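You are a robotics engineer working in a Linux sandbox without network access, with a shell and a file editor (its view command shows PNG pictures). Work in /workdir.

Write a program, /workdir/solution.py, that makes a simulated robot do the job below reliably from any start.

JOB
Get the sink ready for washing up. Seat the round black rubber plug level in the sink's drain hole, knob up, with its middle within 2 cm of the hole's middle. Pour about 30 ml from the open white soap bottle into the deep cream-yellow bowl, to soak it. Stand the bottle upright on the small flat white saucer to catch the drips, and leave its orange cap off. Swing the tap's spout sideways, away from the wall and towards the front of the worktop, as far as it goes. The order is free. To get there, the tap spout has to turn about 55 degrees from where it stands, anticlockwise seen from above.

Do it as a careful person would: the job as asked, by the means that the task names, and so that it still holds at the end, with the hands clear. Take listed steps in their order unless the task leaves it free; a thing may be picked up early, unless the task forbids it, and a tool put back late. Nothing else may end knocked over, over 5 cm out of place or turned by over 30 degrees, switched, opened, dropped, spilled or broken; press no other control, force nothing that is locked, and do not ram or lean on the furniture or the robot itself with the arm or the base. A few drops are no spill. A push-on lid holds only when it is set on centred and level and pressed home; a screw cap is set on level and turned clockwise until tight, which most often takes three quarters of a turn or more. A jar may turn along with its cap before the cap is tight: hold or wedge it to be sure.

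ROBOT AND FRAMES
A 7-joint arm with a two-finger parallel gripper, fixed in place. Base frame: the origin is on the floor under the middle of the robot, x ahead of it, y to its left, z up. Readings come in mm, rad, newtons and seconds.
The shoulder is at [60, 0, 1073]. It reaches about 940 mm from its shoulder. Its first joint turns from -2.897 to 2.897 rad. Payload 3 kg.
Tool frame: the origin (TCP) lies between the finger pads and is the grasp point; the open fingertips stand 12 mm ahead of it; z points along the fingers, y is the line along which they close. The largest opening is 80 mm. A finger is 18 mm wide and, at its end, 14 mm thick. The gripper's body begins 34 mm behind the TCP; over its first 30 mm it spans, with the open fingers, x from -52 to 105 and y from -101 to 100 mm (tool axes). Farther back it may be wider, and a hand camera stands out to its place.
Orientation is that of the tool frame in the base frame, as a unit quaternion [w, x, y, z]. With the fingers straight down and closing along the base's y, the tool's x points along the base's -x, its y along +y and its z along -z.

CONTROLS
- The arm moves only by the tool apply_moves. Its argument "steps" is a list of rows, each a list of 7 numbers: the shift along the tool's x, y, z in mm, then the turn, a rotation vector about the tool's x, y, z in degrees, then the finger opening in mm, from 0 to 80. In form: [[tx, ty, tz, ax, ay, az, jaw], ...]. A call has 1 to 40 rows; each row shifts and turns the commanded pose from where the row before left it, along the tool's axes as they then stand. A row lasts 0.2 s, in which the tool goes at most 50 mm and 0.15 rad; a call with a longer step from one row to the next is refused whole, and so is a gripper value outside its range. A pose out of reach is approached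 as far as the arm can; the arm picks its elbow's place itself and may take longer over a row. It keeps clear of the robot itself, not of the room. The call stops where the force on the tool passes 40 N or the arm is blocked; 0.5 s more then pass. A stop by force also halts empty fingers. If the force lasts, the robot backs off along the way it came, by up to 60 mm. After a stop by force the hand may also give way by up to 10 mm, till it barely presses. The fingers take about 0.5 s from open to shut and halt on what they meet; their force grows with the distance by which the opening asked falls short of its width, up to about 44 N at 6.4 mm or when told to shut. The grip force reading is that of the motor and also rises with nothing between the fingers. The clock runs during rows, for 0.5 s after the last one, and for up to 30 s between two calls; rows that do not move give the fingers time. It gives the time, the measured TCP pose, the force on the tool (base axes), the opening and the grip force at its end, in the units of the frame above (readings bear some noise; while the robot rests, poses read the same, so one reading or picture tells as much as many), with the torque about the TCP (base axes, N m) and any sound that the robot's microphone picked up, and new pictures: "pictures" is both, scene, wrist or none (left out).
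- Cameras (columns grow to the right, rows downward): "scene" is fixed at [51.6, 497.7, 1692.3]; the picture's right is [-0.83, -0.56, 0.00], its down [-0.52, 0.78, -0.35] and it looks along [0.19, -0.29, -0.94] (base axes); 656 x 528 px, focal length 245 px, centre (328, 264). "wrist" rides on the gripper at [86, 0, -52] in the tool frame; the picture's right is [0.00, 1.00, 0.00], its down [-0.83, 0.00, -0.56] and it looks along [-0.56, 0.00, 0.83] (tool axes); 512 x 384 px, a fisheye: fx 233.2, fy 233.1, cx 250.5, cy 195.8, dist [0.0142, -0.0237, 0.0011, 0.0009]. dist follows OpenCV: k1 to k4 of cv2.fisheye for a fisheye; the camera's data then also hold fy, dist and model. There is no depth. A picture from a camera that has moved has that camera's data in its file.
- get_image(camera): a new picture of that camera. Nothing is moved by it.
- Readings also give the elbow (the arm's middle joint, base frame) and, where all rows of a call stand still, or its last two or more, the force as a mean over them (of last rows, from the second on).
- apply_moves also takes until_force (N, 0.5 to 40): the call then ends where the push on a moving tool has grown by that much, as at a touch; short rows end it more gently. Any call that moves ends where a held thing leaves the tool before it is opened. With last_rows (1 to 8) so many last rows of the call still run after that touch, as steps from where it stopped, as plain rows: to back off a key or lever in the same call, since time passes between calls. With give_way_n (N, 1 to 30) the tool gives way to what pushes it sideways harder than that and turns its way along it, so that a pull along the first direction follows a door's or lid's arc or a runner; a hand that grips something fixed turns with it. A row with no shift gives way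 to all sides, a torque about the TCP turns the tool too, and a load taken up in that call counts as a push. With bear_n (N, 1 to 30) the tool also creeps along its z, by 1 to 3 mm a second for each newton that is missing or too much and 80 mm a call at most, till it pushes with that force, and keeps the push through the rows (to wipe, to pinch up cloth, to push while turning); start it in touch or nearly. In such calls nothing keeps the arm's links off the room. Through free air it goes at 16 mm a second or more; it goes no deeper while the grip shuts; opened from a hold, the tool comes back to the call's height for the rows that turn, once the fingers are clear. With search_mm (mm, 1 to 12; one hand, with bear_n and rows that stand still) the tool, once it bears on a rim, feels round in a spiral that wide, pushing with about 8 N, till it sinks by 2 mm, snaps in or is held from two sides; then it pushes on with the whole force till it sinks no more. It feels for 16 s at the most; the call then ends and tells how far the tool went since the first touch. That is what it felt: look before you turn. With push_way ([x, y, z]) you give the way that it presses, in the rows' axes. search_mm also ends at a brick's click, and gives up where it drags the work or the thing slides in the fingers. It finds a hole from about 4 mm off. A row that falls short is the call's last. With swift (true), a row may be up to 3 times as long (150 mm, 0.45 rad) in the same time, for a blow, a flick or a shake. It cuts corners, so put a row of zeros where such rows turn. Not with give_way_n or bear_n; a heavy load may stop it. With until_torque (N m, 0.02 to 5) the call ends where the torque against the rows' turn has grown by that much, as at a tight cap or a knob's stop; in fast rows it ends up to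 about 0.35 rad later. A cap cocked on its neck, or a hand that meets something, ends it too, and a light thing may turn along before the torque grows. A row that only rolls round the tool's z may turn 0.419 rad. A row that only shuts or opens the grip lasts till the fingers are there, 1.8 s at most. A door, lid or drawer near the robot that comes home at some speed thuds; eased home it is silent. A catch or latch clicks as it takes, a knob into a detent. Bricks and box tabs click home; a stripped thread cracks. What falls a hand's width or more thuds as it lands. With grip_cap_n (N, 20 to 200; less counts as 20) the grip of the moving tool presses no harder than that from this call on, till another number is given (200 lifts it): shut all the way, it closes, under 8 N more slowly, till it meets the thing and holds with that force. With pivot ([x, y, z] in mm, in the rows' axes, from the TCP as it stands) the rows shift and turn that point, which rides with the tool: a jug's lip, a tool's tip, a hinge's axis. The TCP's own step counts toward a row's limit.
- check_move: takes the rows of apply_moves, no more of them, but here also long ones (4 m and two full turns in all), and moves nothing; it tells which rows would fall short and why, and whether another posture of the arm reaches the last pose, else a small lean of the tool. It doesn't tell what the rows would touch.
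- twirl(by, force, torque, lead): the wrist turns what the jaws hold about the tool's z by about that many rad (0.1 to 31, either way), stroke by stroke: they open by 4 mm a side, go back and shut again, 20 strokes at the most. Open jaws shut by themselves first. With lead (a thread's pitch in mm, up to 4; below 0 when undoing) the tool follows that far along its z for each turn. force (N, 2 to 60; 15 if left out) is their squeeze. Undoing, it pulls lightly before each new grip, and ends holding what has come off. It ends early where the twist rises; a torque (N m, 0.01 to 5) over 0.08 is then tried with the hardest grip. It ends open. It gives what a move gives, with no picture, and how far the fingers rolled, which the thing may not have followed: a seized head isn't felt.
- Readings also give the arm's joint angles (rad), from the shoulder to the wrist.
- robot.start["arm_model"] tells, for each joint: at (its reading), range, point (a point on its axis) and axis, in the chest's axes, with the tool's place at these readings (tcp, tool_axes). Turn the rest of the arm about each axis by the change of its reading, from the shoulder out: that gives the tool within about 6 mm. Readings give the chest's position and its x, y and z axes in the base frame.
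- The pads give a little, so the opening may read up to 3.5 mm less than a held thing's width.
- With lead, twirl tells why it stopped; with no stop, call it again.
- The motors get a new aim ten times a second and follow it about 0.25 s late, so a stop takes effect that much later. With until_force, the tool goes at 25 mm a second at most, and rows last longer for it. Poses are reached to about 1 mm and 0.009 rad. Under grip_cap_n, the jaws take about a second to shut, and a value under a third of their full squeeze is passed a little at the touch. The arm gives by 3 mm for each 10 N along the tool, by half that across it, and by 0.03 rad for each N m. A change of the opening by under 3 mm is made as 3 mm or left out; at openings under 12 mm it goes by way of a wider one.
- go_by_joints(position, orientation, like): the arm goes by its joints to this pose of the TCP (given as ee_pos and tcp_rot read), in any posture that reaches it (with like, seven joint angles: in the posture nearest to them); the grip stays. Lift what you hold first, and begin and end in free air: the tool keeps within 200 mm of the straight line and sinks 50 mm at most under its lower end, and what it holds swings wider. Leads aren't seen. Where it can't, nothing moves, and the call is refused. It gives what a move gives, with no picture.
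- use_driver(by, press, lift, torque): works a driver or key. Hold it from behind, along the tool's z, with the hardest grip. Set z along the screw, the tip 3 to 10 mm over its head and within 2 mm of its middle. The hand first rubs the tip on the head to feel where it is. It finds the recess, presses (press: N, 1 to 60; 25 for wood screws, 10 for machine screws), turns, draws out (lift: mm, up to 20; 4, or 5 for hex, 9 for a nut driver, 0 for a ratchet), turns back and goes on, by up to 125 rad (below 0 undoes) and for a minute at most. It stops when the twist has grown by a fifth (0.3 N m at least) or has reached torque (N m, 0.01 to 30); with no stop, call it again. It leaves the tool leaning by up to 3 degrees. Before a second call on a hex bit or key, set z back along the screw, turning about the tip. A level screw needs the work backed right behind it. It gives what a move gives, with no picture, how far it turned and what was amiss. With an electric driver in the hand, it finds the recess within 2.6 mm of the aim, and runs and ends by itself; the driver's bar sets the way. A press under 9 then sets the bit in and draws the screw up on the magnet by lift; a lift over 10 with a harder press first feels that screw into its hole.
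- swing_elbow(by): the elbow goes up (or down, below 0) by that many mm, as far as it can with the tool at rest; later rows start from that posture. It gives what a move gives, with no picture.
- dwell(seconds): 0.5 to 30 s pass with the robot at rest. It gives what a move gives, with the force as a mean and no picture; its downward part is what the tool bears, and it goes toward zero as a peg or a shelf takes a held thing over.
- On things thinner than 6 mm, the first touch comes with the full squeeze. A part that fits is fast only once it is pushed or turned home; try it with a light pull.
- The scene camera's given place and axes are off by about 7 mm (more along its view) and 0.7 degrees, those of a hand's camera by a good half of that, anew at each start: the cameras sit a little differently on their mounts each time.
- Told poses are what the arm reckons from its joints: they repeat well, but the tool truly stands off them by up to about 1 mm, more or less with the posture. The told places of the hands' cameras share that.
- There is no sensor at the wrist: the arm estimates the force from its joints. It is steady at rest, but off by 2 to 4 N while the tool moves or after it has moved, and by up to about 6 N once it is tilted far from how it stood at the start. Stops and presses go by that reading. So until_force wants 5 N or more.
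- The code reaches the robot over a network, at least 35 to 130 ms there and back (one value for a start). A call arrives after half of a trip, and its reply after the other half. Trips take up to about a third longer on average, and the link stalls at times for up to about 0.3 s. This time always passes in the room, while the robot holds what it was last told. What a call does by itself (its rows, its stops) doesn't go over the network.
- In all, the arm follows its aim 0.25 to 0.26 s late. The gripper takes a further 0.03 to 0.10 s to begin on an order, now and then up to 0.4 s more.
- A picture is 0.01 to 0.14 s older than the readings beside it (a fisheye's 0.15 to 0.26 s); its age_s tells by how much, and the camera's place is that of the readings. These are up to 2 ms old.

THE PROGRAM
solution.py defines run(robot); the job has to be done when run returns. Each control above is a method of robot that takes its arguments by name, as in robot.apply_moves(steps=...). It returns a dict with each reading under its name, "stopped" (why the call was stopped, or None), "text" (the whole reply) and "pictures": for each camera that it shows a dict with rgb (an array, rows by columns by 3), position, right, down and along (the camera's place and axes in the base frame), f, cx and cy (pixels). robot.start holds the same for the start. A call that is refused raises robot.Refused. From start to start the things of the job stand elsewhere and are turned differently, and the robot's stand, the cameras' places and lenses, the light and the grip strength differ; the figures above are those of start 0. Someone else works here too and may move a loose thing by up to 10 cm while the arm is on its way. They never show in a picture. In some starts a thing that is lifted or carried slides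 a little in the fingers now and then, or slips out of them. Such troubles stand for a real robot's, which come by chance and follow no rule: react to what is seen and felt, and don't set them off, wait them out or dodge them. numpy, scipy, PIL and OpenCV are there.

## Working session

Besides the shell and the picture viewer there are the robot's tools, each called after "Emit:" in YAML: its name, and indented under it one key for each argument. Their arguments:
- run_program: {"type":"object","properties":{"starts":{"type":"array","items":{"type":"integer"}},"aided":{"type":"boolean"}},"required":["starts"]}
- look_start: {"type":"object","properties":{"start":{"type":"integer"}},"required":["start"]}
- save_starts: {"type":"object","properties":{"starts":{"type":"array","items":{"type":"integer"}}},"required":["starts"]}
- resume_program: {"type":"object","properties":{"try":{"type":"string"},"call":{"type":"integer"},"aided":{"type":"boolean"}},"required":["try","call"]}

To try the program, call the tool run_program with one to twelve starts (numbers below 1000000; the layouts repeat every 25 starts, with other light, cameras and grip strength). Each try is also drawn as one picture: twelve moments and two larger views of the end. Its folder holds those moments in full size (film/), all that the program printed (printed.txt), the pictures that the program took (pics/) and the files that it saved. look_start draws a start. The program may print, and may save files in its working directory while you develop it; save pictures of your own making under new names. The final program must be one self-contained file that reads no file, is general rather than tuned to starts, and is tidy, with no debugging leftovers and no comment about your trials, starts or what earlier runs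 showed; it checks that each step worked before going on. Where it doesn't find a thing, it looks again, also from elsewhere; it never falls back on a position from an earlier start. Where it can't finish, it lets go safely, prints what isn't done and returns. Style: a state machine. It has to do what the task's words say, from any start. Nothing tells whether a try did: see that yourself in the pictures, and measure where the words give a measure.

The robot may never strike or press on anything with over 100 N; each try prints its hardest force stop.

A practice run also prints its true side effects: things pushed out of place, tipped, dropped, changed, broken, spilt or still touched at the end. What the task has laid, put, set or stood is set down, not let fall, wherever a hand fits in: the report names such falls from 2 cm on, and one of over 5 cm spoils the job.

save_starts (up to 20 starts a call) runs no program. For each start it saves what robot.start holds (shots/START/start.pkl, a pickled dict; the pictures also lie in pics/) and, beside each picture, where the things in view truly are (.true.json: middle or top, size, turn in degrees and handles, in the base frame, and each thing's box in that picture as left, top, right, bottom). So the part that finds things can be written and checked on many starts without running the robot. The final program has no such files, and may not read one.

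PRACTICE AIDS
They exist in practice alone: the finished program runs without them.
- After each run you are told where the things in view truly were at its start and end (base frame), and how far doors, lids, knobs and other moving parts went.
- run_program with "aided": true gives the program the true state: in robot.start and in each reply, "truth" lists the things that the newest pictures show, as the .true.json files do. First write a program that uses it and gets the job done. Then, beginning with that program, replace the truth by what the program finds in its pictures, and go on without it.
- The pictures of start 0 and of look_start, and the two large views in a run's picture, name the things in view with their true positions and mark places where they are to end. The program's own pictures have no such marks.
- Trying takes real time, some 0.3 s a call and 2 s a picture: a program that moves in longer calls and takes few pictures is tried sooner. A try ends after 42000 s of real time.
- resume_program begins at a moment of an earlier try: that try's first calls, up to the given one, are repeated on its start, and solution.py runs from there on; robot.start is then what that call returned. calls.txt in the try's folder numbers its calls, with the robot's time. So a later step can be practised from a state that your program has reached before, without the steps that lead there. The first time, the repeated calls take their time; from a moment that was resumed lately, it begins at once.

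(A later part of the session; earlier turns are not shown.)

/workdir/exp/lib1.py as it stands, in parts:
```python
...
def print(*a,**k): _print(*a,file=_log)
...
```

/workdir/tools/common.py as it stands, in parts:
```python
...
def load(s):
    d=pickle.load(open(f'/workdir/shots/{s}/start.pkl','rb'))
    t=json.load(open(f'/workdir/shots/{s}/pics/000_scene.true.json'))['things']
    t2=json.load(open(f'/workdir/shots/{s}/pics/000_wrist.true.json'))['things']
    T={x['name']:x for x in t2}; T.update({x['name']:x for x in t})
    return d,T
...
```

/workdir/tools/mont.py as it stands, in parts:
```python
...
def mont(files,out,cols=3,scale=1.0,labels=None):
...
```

```bash
cd /workdir && cat tools/common.py tools/show.py tools/mont.py tools/t_plan2.py
```

```text
import pickle, json, numpy as np, cv2
def load(s):
    d=pickle.load(open(f'/workdir/shots/{s}/start.pkl','rb'))
    t=json.load(open(f'/workdir/shots/{s}/pics/000_scene.true.json'))['things']
    t2=json.load(open(f'/workdir/shots/{s}/pics/000_wrist.true.json'))['things']
    T={x['name']:x for x in t2}; T.update({x['name']:x for x in t})
    return d,T
def frame(T):
    k=T['kitchen sink bowl']; a=np.radians(k['yaw']+180)
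    R=np.array([[np.cos(a),-np.sin(a),0],[np.sin(a),np.cos(a),0],[0,0,1]])
    o=np.array([k['top'][0],k['top'][1],0.])
    return o,R
def project(p,P):
    P=np.asarray(P,float)
    d=P-np.asarray(p['position'])
    x=d@np.asarray(p['right']); y=d@np.asarray(p['down']); z=d@np.asarray(p['along'])
    if p.get('model')=='fisheye':
        r=np.hypot(x,y)+1e-9; th=np.arctan2(r,z); k=p['dist']; t2=th*th
        td=th*(1+t2*(k[0]+t2*(k[1]+t2*(k[2]+t2*k[3]))))
        u=p['cx']+p['f']*td*x/r; v=p['cy']+p['fy']*td*y/r
        ok=th<1.2
    else:
        zz=np.maximum(z,1e-3)
        u=p['cx']+p['f']*x/zz; v=p['cy']+p['f']*y/zz; ok=z>1
    return np.stack([u,v],-1),ok
def ortho(p,o,R,z,xr,yr,res):
    xs=np.arange(xr[0],xr[1],res); ys=np.arange(yr[0],yr[1],res)
    X,Y=np.meshgrid(xs[::-1],ys[::-1],indexing='ij')
    P=o+np.stack([X,Y,np.full_like(X,z,dtype=float)],-1)@R.T
    uv,ok=project(p,P); uv[~ok]=-10
    return cv2.remap(p['rgb'],uv[...,0].astype('f4'),uv[...,1].astype('f4'),cv2.INTER_CUBIC)
def pic(path):
    p=json.load(open(path+'.json')); p['rgb']=cv2.imread(path+'.png')[...,::-1].copy(); return p
def toK(p,o,R):
    q=dict(p); q['position']=(np.array(p['position'])-o)@R
    for k in('right','down','along'): q[k]=np.array(p[k])@R
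    return q
def plane(p,c,e1,e2,r1,r2,res,grid=20):
    a=np.arange(r1[0],r1[1],res); b=np.arange(r2[1],r2[0],-res)
    A,B=np.meshgrid(a,b)
    P=np.array(c,float)+A[...,None]*np.array(e1,float)+B[...,None]*np.array(e2,float)
    uv,ok=project(p,P); uv[~ok]=-10
    im=cv2.remap(p['rgb'],uv[...,0].astype('f4'),uv[...,1].astype('f4'),cv2.INTER_CUBIC)[...,::-1].copy()
    if grid:
        ov=im.copy()
        for v in np.arange(np.ceil(r1[0]/grid)*grid,r1[1],grid):
            x=int(round((v-r1[0])/res)); cv2.line(ov,(x,0),(x,im.shape[0]),(255,255,0),1); cv2.putText(im,'%d'%v,(x+1,im.shape[0]-3),0,0.33,(0,0,255),1)
        for v in np.arange(np.ceil(r2[0]/grid)*grid,r2[1],grid):
            y=int(round((r2[1]-v)/res)); cv2.line(ov,(0,y),(im.shape[1],y),(255,255,0),1); cv2.putText(im,'%d'%v,(1,y-1),0,0.33,(0,0,255),1)
        im=cv2.addWeighted(im,0.75,ov,0.25,0)
    return im
def facing(p,c):
    d=np.array(c[:2],float)-p['position'][:2]; d/=np.linalg.norm(d); return np.array([d[1],-d[0],0])
import sys,pickle,cv2,re; sys.path.insert(0,'tools'); from mont import mont
def pics(run,rgb=True):
    M=pickle.load(open(f'/workdir/runs/{run}/meta.pkl','rb'))
    for p in M['pics']: p['file']=f"/workdir/runs/{run}/pics/{p['n']:03d}_{p['cam']}.png"
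    return M
if __name__=='__main__':
    ims=[];lab=[]
    for run in sys.argv[4:]:
        for p in pics(run)['pics']:
            if re.search(sys.argv[1],p['tag']+' '+p['cam']): ims.append(cv2.resize(cv2.imread(p['file']),(512,384))); lab.append(f"{run[9:]}:{p['n']} {p['tag']}")
    print(len(ims)); mont(ims,'view/a.png',int(sys.argv[2]),float(sys.argv[3]),lab)
import sys, cv2, numpy as np
def mont(files,out,cols=3,scale=1.0,labels=None):
    ims=[cv2.imread(f) if isinstance(f,str) else f for f in files]
    ims=[cv2.resize(i,None,fx=scale,fy=scale,interpolation=cv2.INTER_AREA if scale<1 else cv2.INTER_CUBIC) for i in ims]
    h=max(i.shape[0] for i in ims); w=max(i.shape[1] for i in ims)
    rows=(len(ims)+cols-1)//cols
    M=np.zeros((rows*h,cols*w,3),np.uint8)
    for k,i in enumerate(ims):
        r,c=divmod(k,cols); M[r*h:r*h+i.shape[0],c*w:c*w+i.shape[1]]=i
        cv2.putText(M,str(labels[k]) if labels else str(k),(c*w+4,r*h+16),0,0.55,(0,255,0),1)
    cv2.imwrite(out,M)
if __name__=='__main__':
    mont(sys.argv[4:],sys.argv[1],int(sys.argv[2]),float(sys.argv[3]),[f.split('/')[-1][:-4] for f in sys.argv[4:]])
import sys; sys.path.insert(0,'tools')
exec(open('tools/t_plan.py').read().split("if __name__")[0])
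def classes(P,q,jaw,name,grip=None):
    c,r=P.balls(q,jaw)
    if grip is not None:
        c=np.hstack([c,transform(P.tool(q)@inv(grip),LOAD_BALLS[name][:,:3])]); r=np.r_[r,LOAD_BALLS[name][:,3]]
    o={'lever':min((rod_distance(c,*x)-r).min() for x in LEVER),'spout':min((rod_distance(c,*x)-r).min() for x in P.room.spout_rods(135))}
    for n,p in P.room.things.items():
        if n!=name: o[n]=min((drum_distance(c,p,*d)-r).min() for d in OUTLINES[n])
    o['room']=(P.room.distance(c[:,:-12],name)-r[:-12]).min(); o['jl']=np.degrees(np.minimum(q-P.low,P.high-q).min())
    return {k:int(v) for k,v in o.items() if v<25}
def track(P,q,path):
    Q=[]
    for g in path: q,_=P.solve(g[None],q,5); Q.append(q[0])
    return np.array(Q)
def show(P,name,r,tasks):
    if r is None: return 'None'
    h,G,q,c=r; out='h%d tilt%d roll%d c%.0f '%(h,np.degrees(np.arccos(-G[2,2])),0 if G[1,1]>0 else 180,c)
    Q=track(P,q[None],interpolate(approach(name,upright(P.room.things[name],h)@G),20,10)); out+=str(classes(P,Q,OPENING[name],name)); q=Q[-1:]
    for routes,rel in tasks:
        cost,first=P.carry(q,G[None],name,routes,rel); k=cost[0].argmin()
        keys=np.concatenate([lead_in(P.tool(q)[0]@inv(G),routes[k,0]),routes[k,1:]])
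        Q=track(P,q,interpolate(keys,20,10,G)); out+=' -> h%d %s '%(heading_of(routes[k,0]),place_of(routes[k,0]))+str(classes(P,Q,HELD_WIDTH[name],name,G)); q=first[:,k]
    P.end=place_of(routes[k,-1])-12*Z
    return out
for s in map(int,sys.argv[1:]):
    d,room,P=setup(s); q=np.array(d['joint angles']); th=room.things
    for name in('bottle','plug'):
        for again in range(2):
            tasks=[(pour_routes(th['bowl']),False),(put_routes(th['saucer']+6*Z,CARRY_HEIGHTS[:1]),True)] if name=='bottle' else [(drain_routes(),True)]
            r=P.pick(q,name,WORKING_GRIPS[name],tasks); print(s,name,th[name][:2],show(P,name,r,tasks),flush=True)
            if r is not None: break
            tasks=[(free_routes(room,name),True)]
            r=P.pick(q,name,FREEING_GRIPS[name],tasks); print(s,'   FREE',show(P,name,r,tasks),flush=True)
            if r is None: break
            th[name]=P.end
        th['bottle']=th['saucer']+6*Z
```

```bash
cd /workdir && cat > tools/show.py <<'EOF'
import sys,pickle,cv2,re,glob; sys.path.insert(0,'/workdir/tools'); from mont import mont
def pics(run):
    M=pickle.load(open(f'/workdir/runs/{run}/meta.pkl','rb'))
    for c in ('wrist','scene'):
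        fs=sorted(glob.glob(f'/workdir/runs/{run}/pics/*_{c}.png')); ps=[p for p in M['pics'] if p['cam']==c]
        if len(fs)!=len(ps): print('MISMATCH',run,c,len(fs),len(ps))
        for f,p in zip(fs,ps): p['file']=f
    return M
if __name__=='__main__':
    ims=[];lab=[]
    for run in sys.argv[4:]:
        for p in pics(run)['pics']:
            if 'file' in p and re.search(sys.argv[1],p['tag']+' '+p['cam']): ims.append(cv2.resize(cv2.imread(p['file']),(512,384))); lab.append(f"{run[9:]}:{p['n']} {p['tag']}")
    print(len(ims)); mont(ims,'view/a.png',int(sys.argv[2]),float(sys.argv[3]),lab)
EOF
python tools/show.py '^(survey|bottle|pour).*wrist' 5 0.75 010_start8; ls runs
```

```text
23
003_start1
004_start2
005_start2
006_start2
007_start2
008_start0
008_start10
008_start13
008_start15
008_start17
008_start18
008_start19
008_start21
008_start3
008_start5
008_start7
008_start9
009_start0
010_start0
010_start8
011_start1
012_start1
012_start10
012_start14
012_start3
012_start5
012_start9
```

View /workdir/view/a.png

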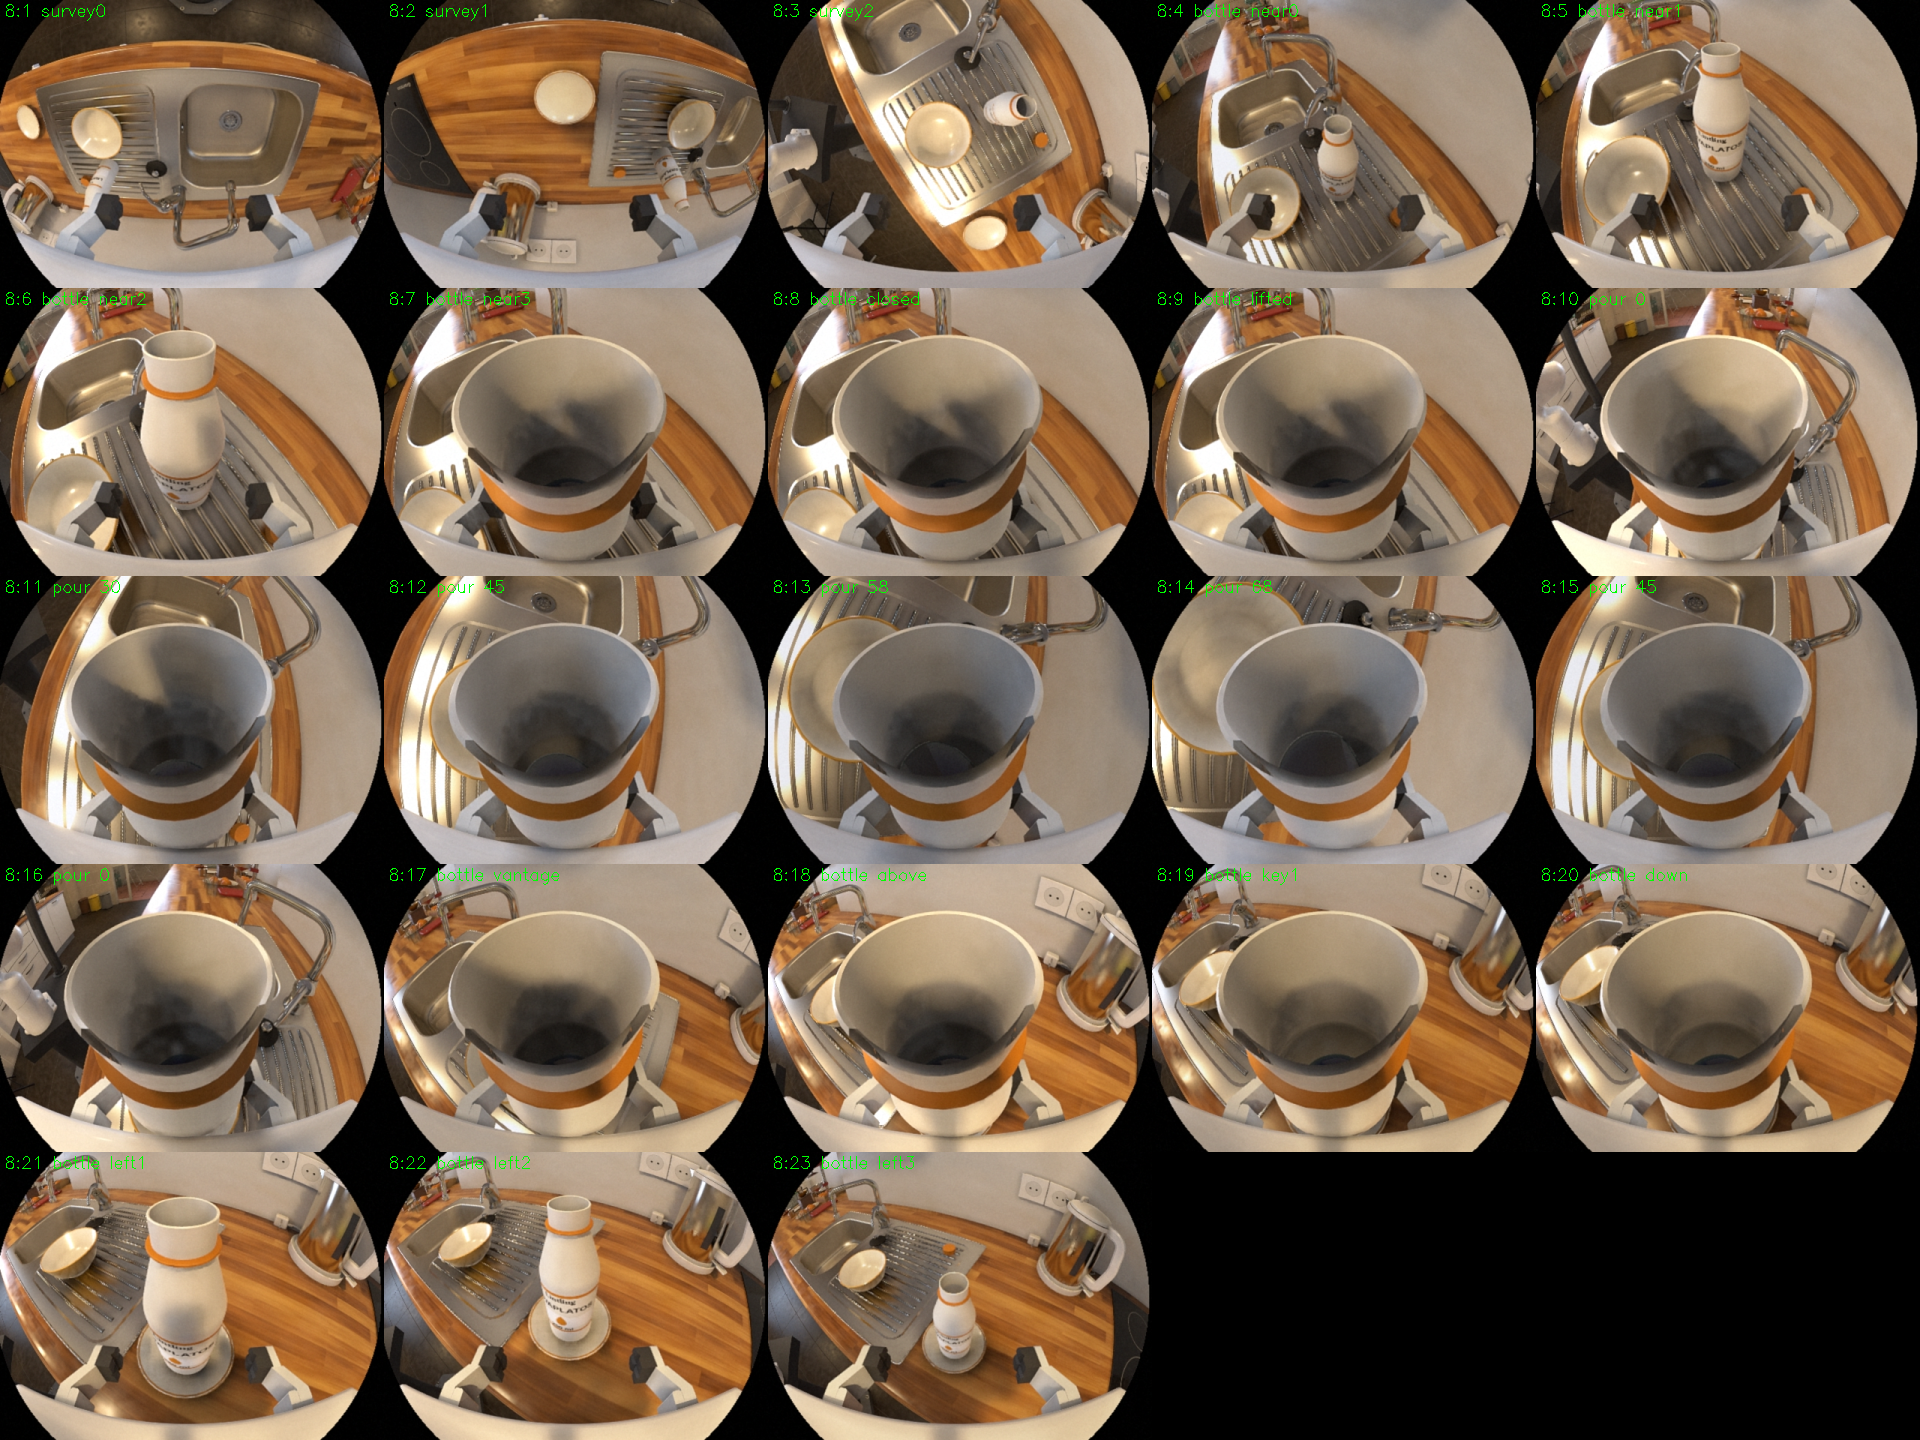

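```bash
cd /workdir && cat exp/e4.py; ls runs/007_start2 runs/007_start2/pics | head -80 | tr '\n' ' '; python - <<'EOF'
import pickle,cv2,sys,numpy as np
sys.path.insert(0,'tools'); from mont import mont
D=pickle.load(open('runs/007_start2/pics.pkl','rb'))
print(type(D), len(D))
P=D if isinstance(D,list) else D['pics']
print(P[0].keys())
ims=[p['rgb'][...,::-1] for p in P if p['rgb'].shape[1]==512]
lab=[str(p.get('tag','')) for p in P if p['rgb'].shape[1]==512]
print(len(ims),lab)
mont(ims[:20],'view/a.png',5,0.7,lab[:20])
EOF
```

```text
rng=np.random.default_rng(0)
def goj(a,kin,p,R,things={},near=None):
    q,ok=kin.ik(np.array(p,float),R,rng.uniform(kin.lo,kin.hi,(100,7))*[0.6,.5,.5,1,1,1,1],margin=.25)
    q=q[ok]; q0=np.array(a.last['joint angles'])
    c=np.linalg.norm((q-q0)*[2,2,2,1,.5,.5,.3],axis=1); q=q[c.argmin()]
    print('like',q); return a.joints(p,R,q)
def run(robot):
    a=A(robot); kin=Kin(robot.start,a.o,a.K)
    B='dish soap bottle'
    h=60; AL=25; R=tool(h,90-AL,180); z=R[:,2]; GZ=1005
    b=a.pos(B); g=np.array([b[0],b[1],GZ])
    a.move([-150,-400,1300],tool(0,0))
    goj(a,kin,g-140*z+[0,0,150],R)
    a.move(g-70*z,R,pictures='wrist')
    b=a.pos(B); g=np.array([b[0],b[1],GZ]); print('bottle',b)
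    a.move(g-70*z,R)
    a.move(g-4*z,R,step=15,pictures='wrist')
    a.grip(0,pictures='wrist')
    a.move(g+[0,0,90],R,step=20,pictures='wrist')
    print(a.T[B])
    h=80; lag=0; pics=[]
    def keep(r,tag):
        a.T.update({x['name']:x for x in r['truth']})
        p=dict(r['pictures']['wrist']); p.update(tag=tag,time=r.get('time'),tool=a.pose(),bottle=a.T[B],bowl=a.pos('yellow cereal bowl'),o=a.o,K=a.K); pics.append(p)
    def at(th,fwd=15,dz=0,hh=80,tag=None):
        c=a.pos('yellow cereal bowl')
        R=tool(hh,90-AL-lag,180)
        up=R.T@[0,0,1]; fw=R.T@[np.cos(np.radians(hh)),np.sin(np.radians(hh)),0]
        lip=(1090-GZ)*up+14*fw+[0,0,4]
        Rt=tool(hh,90-AL-lag-th,180)
        zl=max(1003,(975 if th<52 else 950)+188*np.cos(np.radians(th))+16*np.sin(np.radians(th)))+dz
        p=np.array([c[0],c[1],zl])-Rt@lip+fwd*R@fw
        keep(a.move(p,Rt,step=25,ang=4,tag='th%d'%th,pictures='wrist'),tag or 'th%.1f'%th)
    def survey(k):
        at(65,0,tag='v%d'%k); at(50,-20,tag='v%d'%k); at(40,-90,tag='v%d'%k); at(40,-80,hh=110,tag='v%d'%k)
        at(20,-40)
        for i in range(2):
            at(0,-20,dz=30);at(0,-20,tag='up%d'%k)
            r=a.take(robot.dwell(seconds=5)); print('   weigh',k,r['mean force'])
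        keep(robot.get_image(camera='wrist'),'up%d'%k)
        at(25,-20); at(50,-20); at(70,10); at(78)
    at(0,-20); at(25,-20); at(45,-20)
    lag=45-a.T[B]['tilt']; print('lag',lag)
    at(60,0); at(75); 
    survey(0)
    for k,th in enumerate([82.5,83.5,84.5,85.5,87,88.5]):
        at(th-2); at(th-1); at(th)
        for i in range(8):
            r=a.take(robot.apply_moves(steps=[[0,0,0,0,0,0,0]]*(1 if i<4 else 12),pictures='wrist')); keep(r,'hold%.1f'%th)
        at(76)
        survey(k+1)
    pickle.dump(pics,open('pics.pkl','wb'))
runs/007_start2: calls.txt film film.png log.txt pics pics.pkl printed.txt solution.py  runs/007_start2/pics: 000_scene.json 000_scene.png 000_wrist.json 000_wrist.png 004_wrist.json 004_wrist.png 006_wrist.json 006_wrist.png 007_wrist.json 007_wrist.png 009_wrist.json 009_wrist.png 010_wrist.json 010_wrist.png 012_wrist.json 012_wrist.png 013_wrist.json 013_wrist.png 014_wrist.json 014_wrist.png 016_wrist.json 016_wrist.png 017_wrist.json 017_wrist.png 018_wrist.json 018_wrist.png 020_wrist.json 020_wrist.png 021_wrist.json 021_wrist.png 022_wrist.json 022_wrist.png 024_wrist.json 024_wrist.png 025_wrist.json 025_wrist.png 028_wrist.json 028_wrist.png 029_wrist.json 029_wrist.png 032_wrist.json 032_wrist.png 033_wrist.json 033_wrist.png 034_wrist.json 034_wrist.png 035_wrist.json 035_wrist.png 037_wrist.json 037_wrist.png 038_wrist.json 038_wrist.png 039_wrist.json 039_wrist.png 040_wrist.json 040_wrist.png 042_wrist.json 042_wrist.png 043_wrist.json 043_wrist.png 044_wrist.json 044_wrist.png 045_wrist.json 045_wrist.png 046_wrist.json 046_wrist.png 048_wrist.json 048_wrist.png 049_wrist.json <class 'list'> 175
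dict_keys(['position', 'right', 'down', 'along', 'f', 'cx', 'cy', 'fy', 'dist', 'model', 'age_s', 'rgb', 'tag', 'time', 'tool', 'bottle', 'bowl', 'o', 'K'])
175 ['th0.0', 'th25.0', 'th45.0', 'th60.0', 'th75.0', 'v0', 'v0', 'v0', 'v0', 'th20.0', 'th0.0', 'up0', 'th0.0', 'up0', 'up0', 'th25.0', 'th50.0', 'th70.0', 'th78.0', 'th80.5', 'th81.5', 'th82.5', 'hold82.5', 'hold82.5', 'hold82.5', 'hold82.5', 'hold82.5', 'hold82.5', 'hold82.5', 'hold82.5', 'th76.0', 'v1', 'v1', 'v1', 'v1', 'th20.0', 'th0.0', 'up1', 'th0.0', 'up1', 'up1', 'th25.0', 'th50.0', 'th70.0', 'th78.0', 'th81.5', 'th82.5', 'th83.5', 'hold83.5', 'hold83.5', 'hold83.5', 'hold83.5', 'hold83.5', 'hold83.5', 'hold83.5', 'hold83.5', 'th76.0', 'v2', 'v2', 'v2', 'v2', 'th20.0', 'th0.0', 'up2', 'th0.0', 'up2', 'up2', 'th25.0', 'th50.0', 'th70.0', 'th78.0', 'th82.5', 'th83.5', 'th84.5', 'hold84.5', 'hold84.5', 'hold84.5', 'hold84.5', 'hold84.5', 'hold84.5', 'hold84.5', 'hold84.5', 'th76.0', 'v3', 'v3', 'v3', 'v3', 'th20.0', 'th0.0', 'up3', 'th0.0', 'up3', 'up3', 'th25.0', 'th50.0', 'th70.0', 'th78.0', 'th83.5', 'th84.5', 'th85.5', 'hold85.5', 'hold85.5', 'hold85.5', 'hold85.5', 'hold85.5', 'hold85.5', 'hold85.5', 'hold85.5', 'th76.0', 'v4', 'v4', 'v4', 'v4', 'th20.0', 'th0.0', 'up4', 'th0.0', 'up4', 'up4', 'th25.0', 'th50.0', 'th70.0', 'th78.0', 'th85.0', 'th86.0', 'th87.0', 'hold87.0', 'hold87.0', 'hold87.0', 'hold87.0', 'hold87.0', 'hold87.0', 'hold87.0', 'hold87.0', 'th76.0', 'v5', 'v5', 'v5', 'v5', 'th20.0', 'th0.0', 'up5', 'th0.0', 'up5', 'up5', 'th25.0', 'th50.0', 'th70.0', 'th78.0', 'th86.5', 'th87.5', 'th88.5', 'hold88.5', 'hold88.5', 'hold88.5', 'hold88.5', 'hold88.5', 'hold88.5', 'hold88.5', 'hold88.5', 'th76.0', 'v6', 'v6', 'v6', 'v6', 'th20.0', 'th0.0', 'up6', 'th0.0', 'up6', 'up6', 'th25.0', 'th50.0', 'th70.0',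 'th78.0']
```

View /workdir/view/a.png

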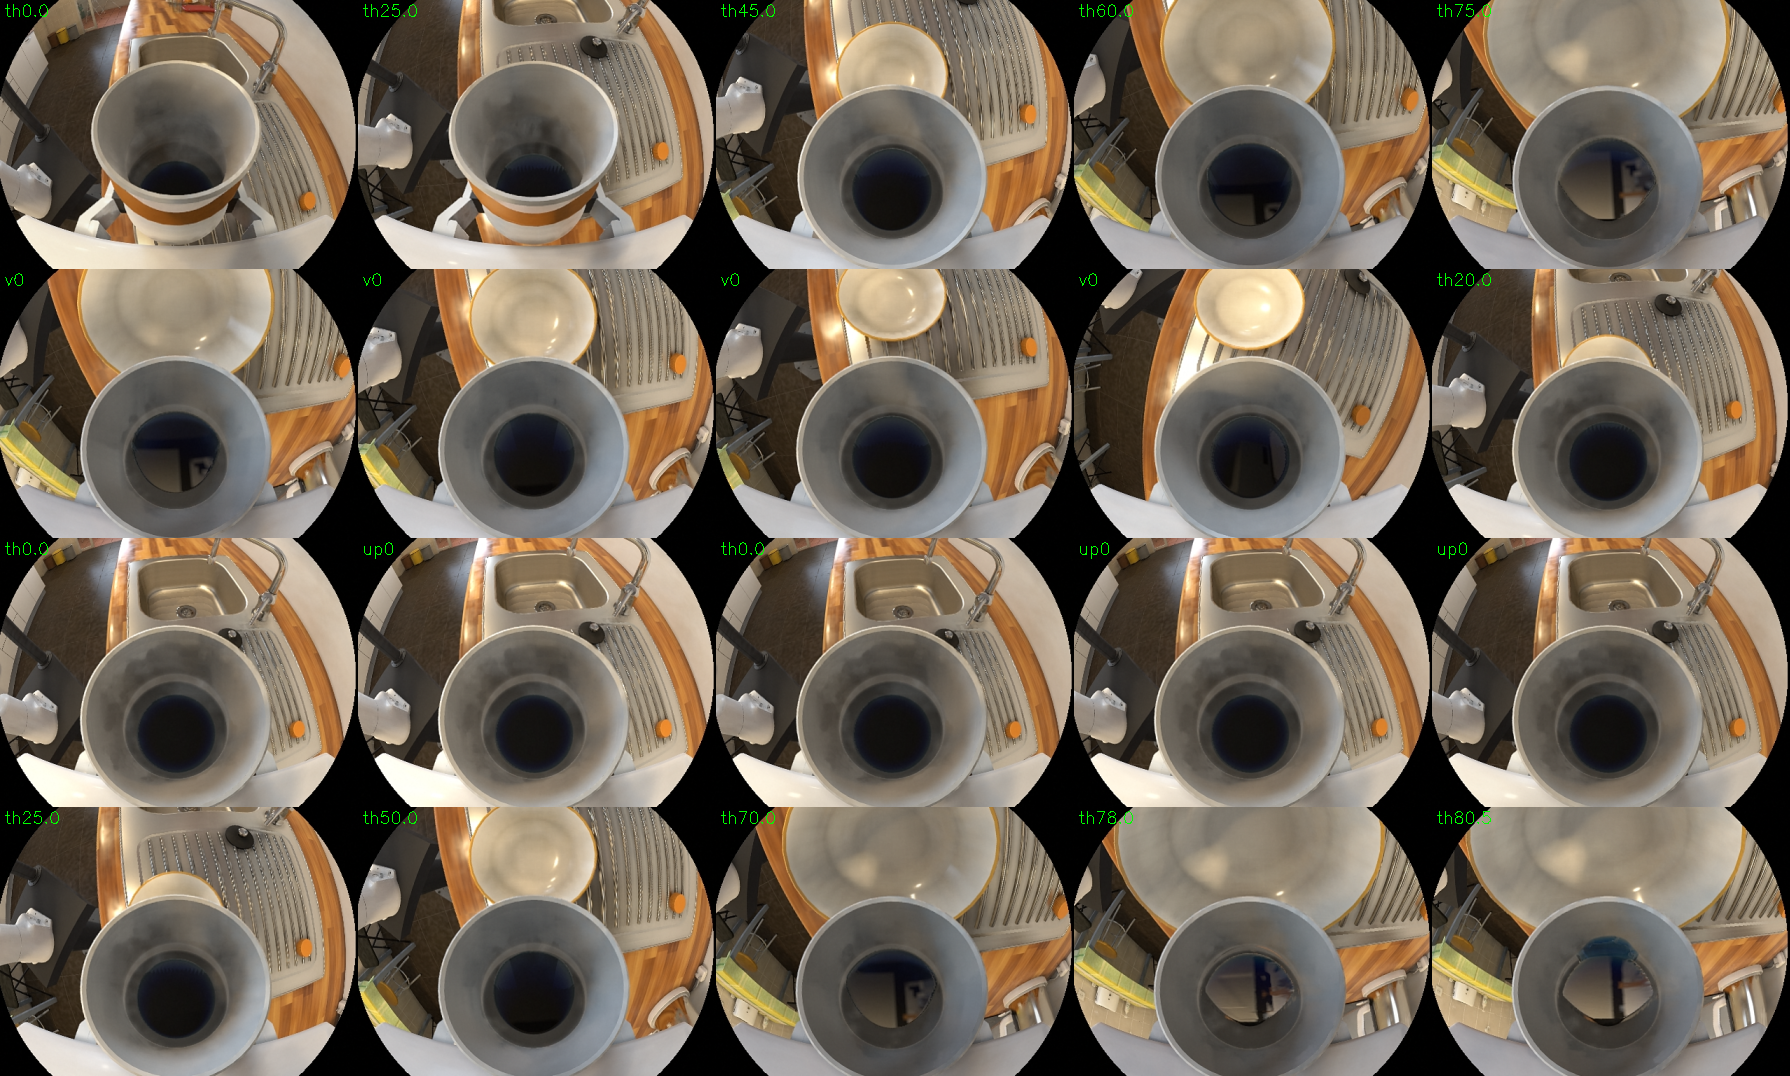

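```bash
cd /workdir && python - <<'EOF'
import pickle,cv2,sys,numpy as np
sys.path.insert(0,'tools'); from mont import mont
P=pickle.load(open('runs/007_start2/pics.pkl','rb'))
S=[p for p in P if p['tag'][0]=='v' and p['tag']!='v0']
mont([p['rgb'][:200,100:420,::-1] for p in S],'view/a.png',4,1.2,[p['tag'] for p in S])
EOF
```

```text
(no output)
```

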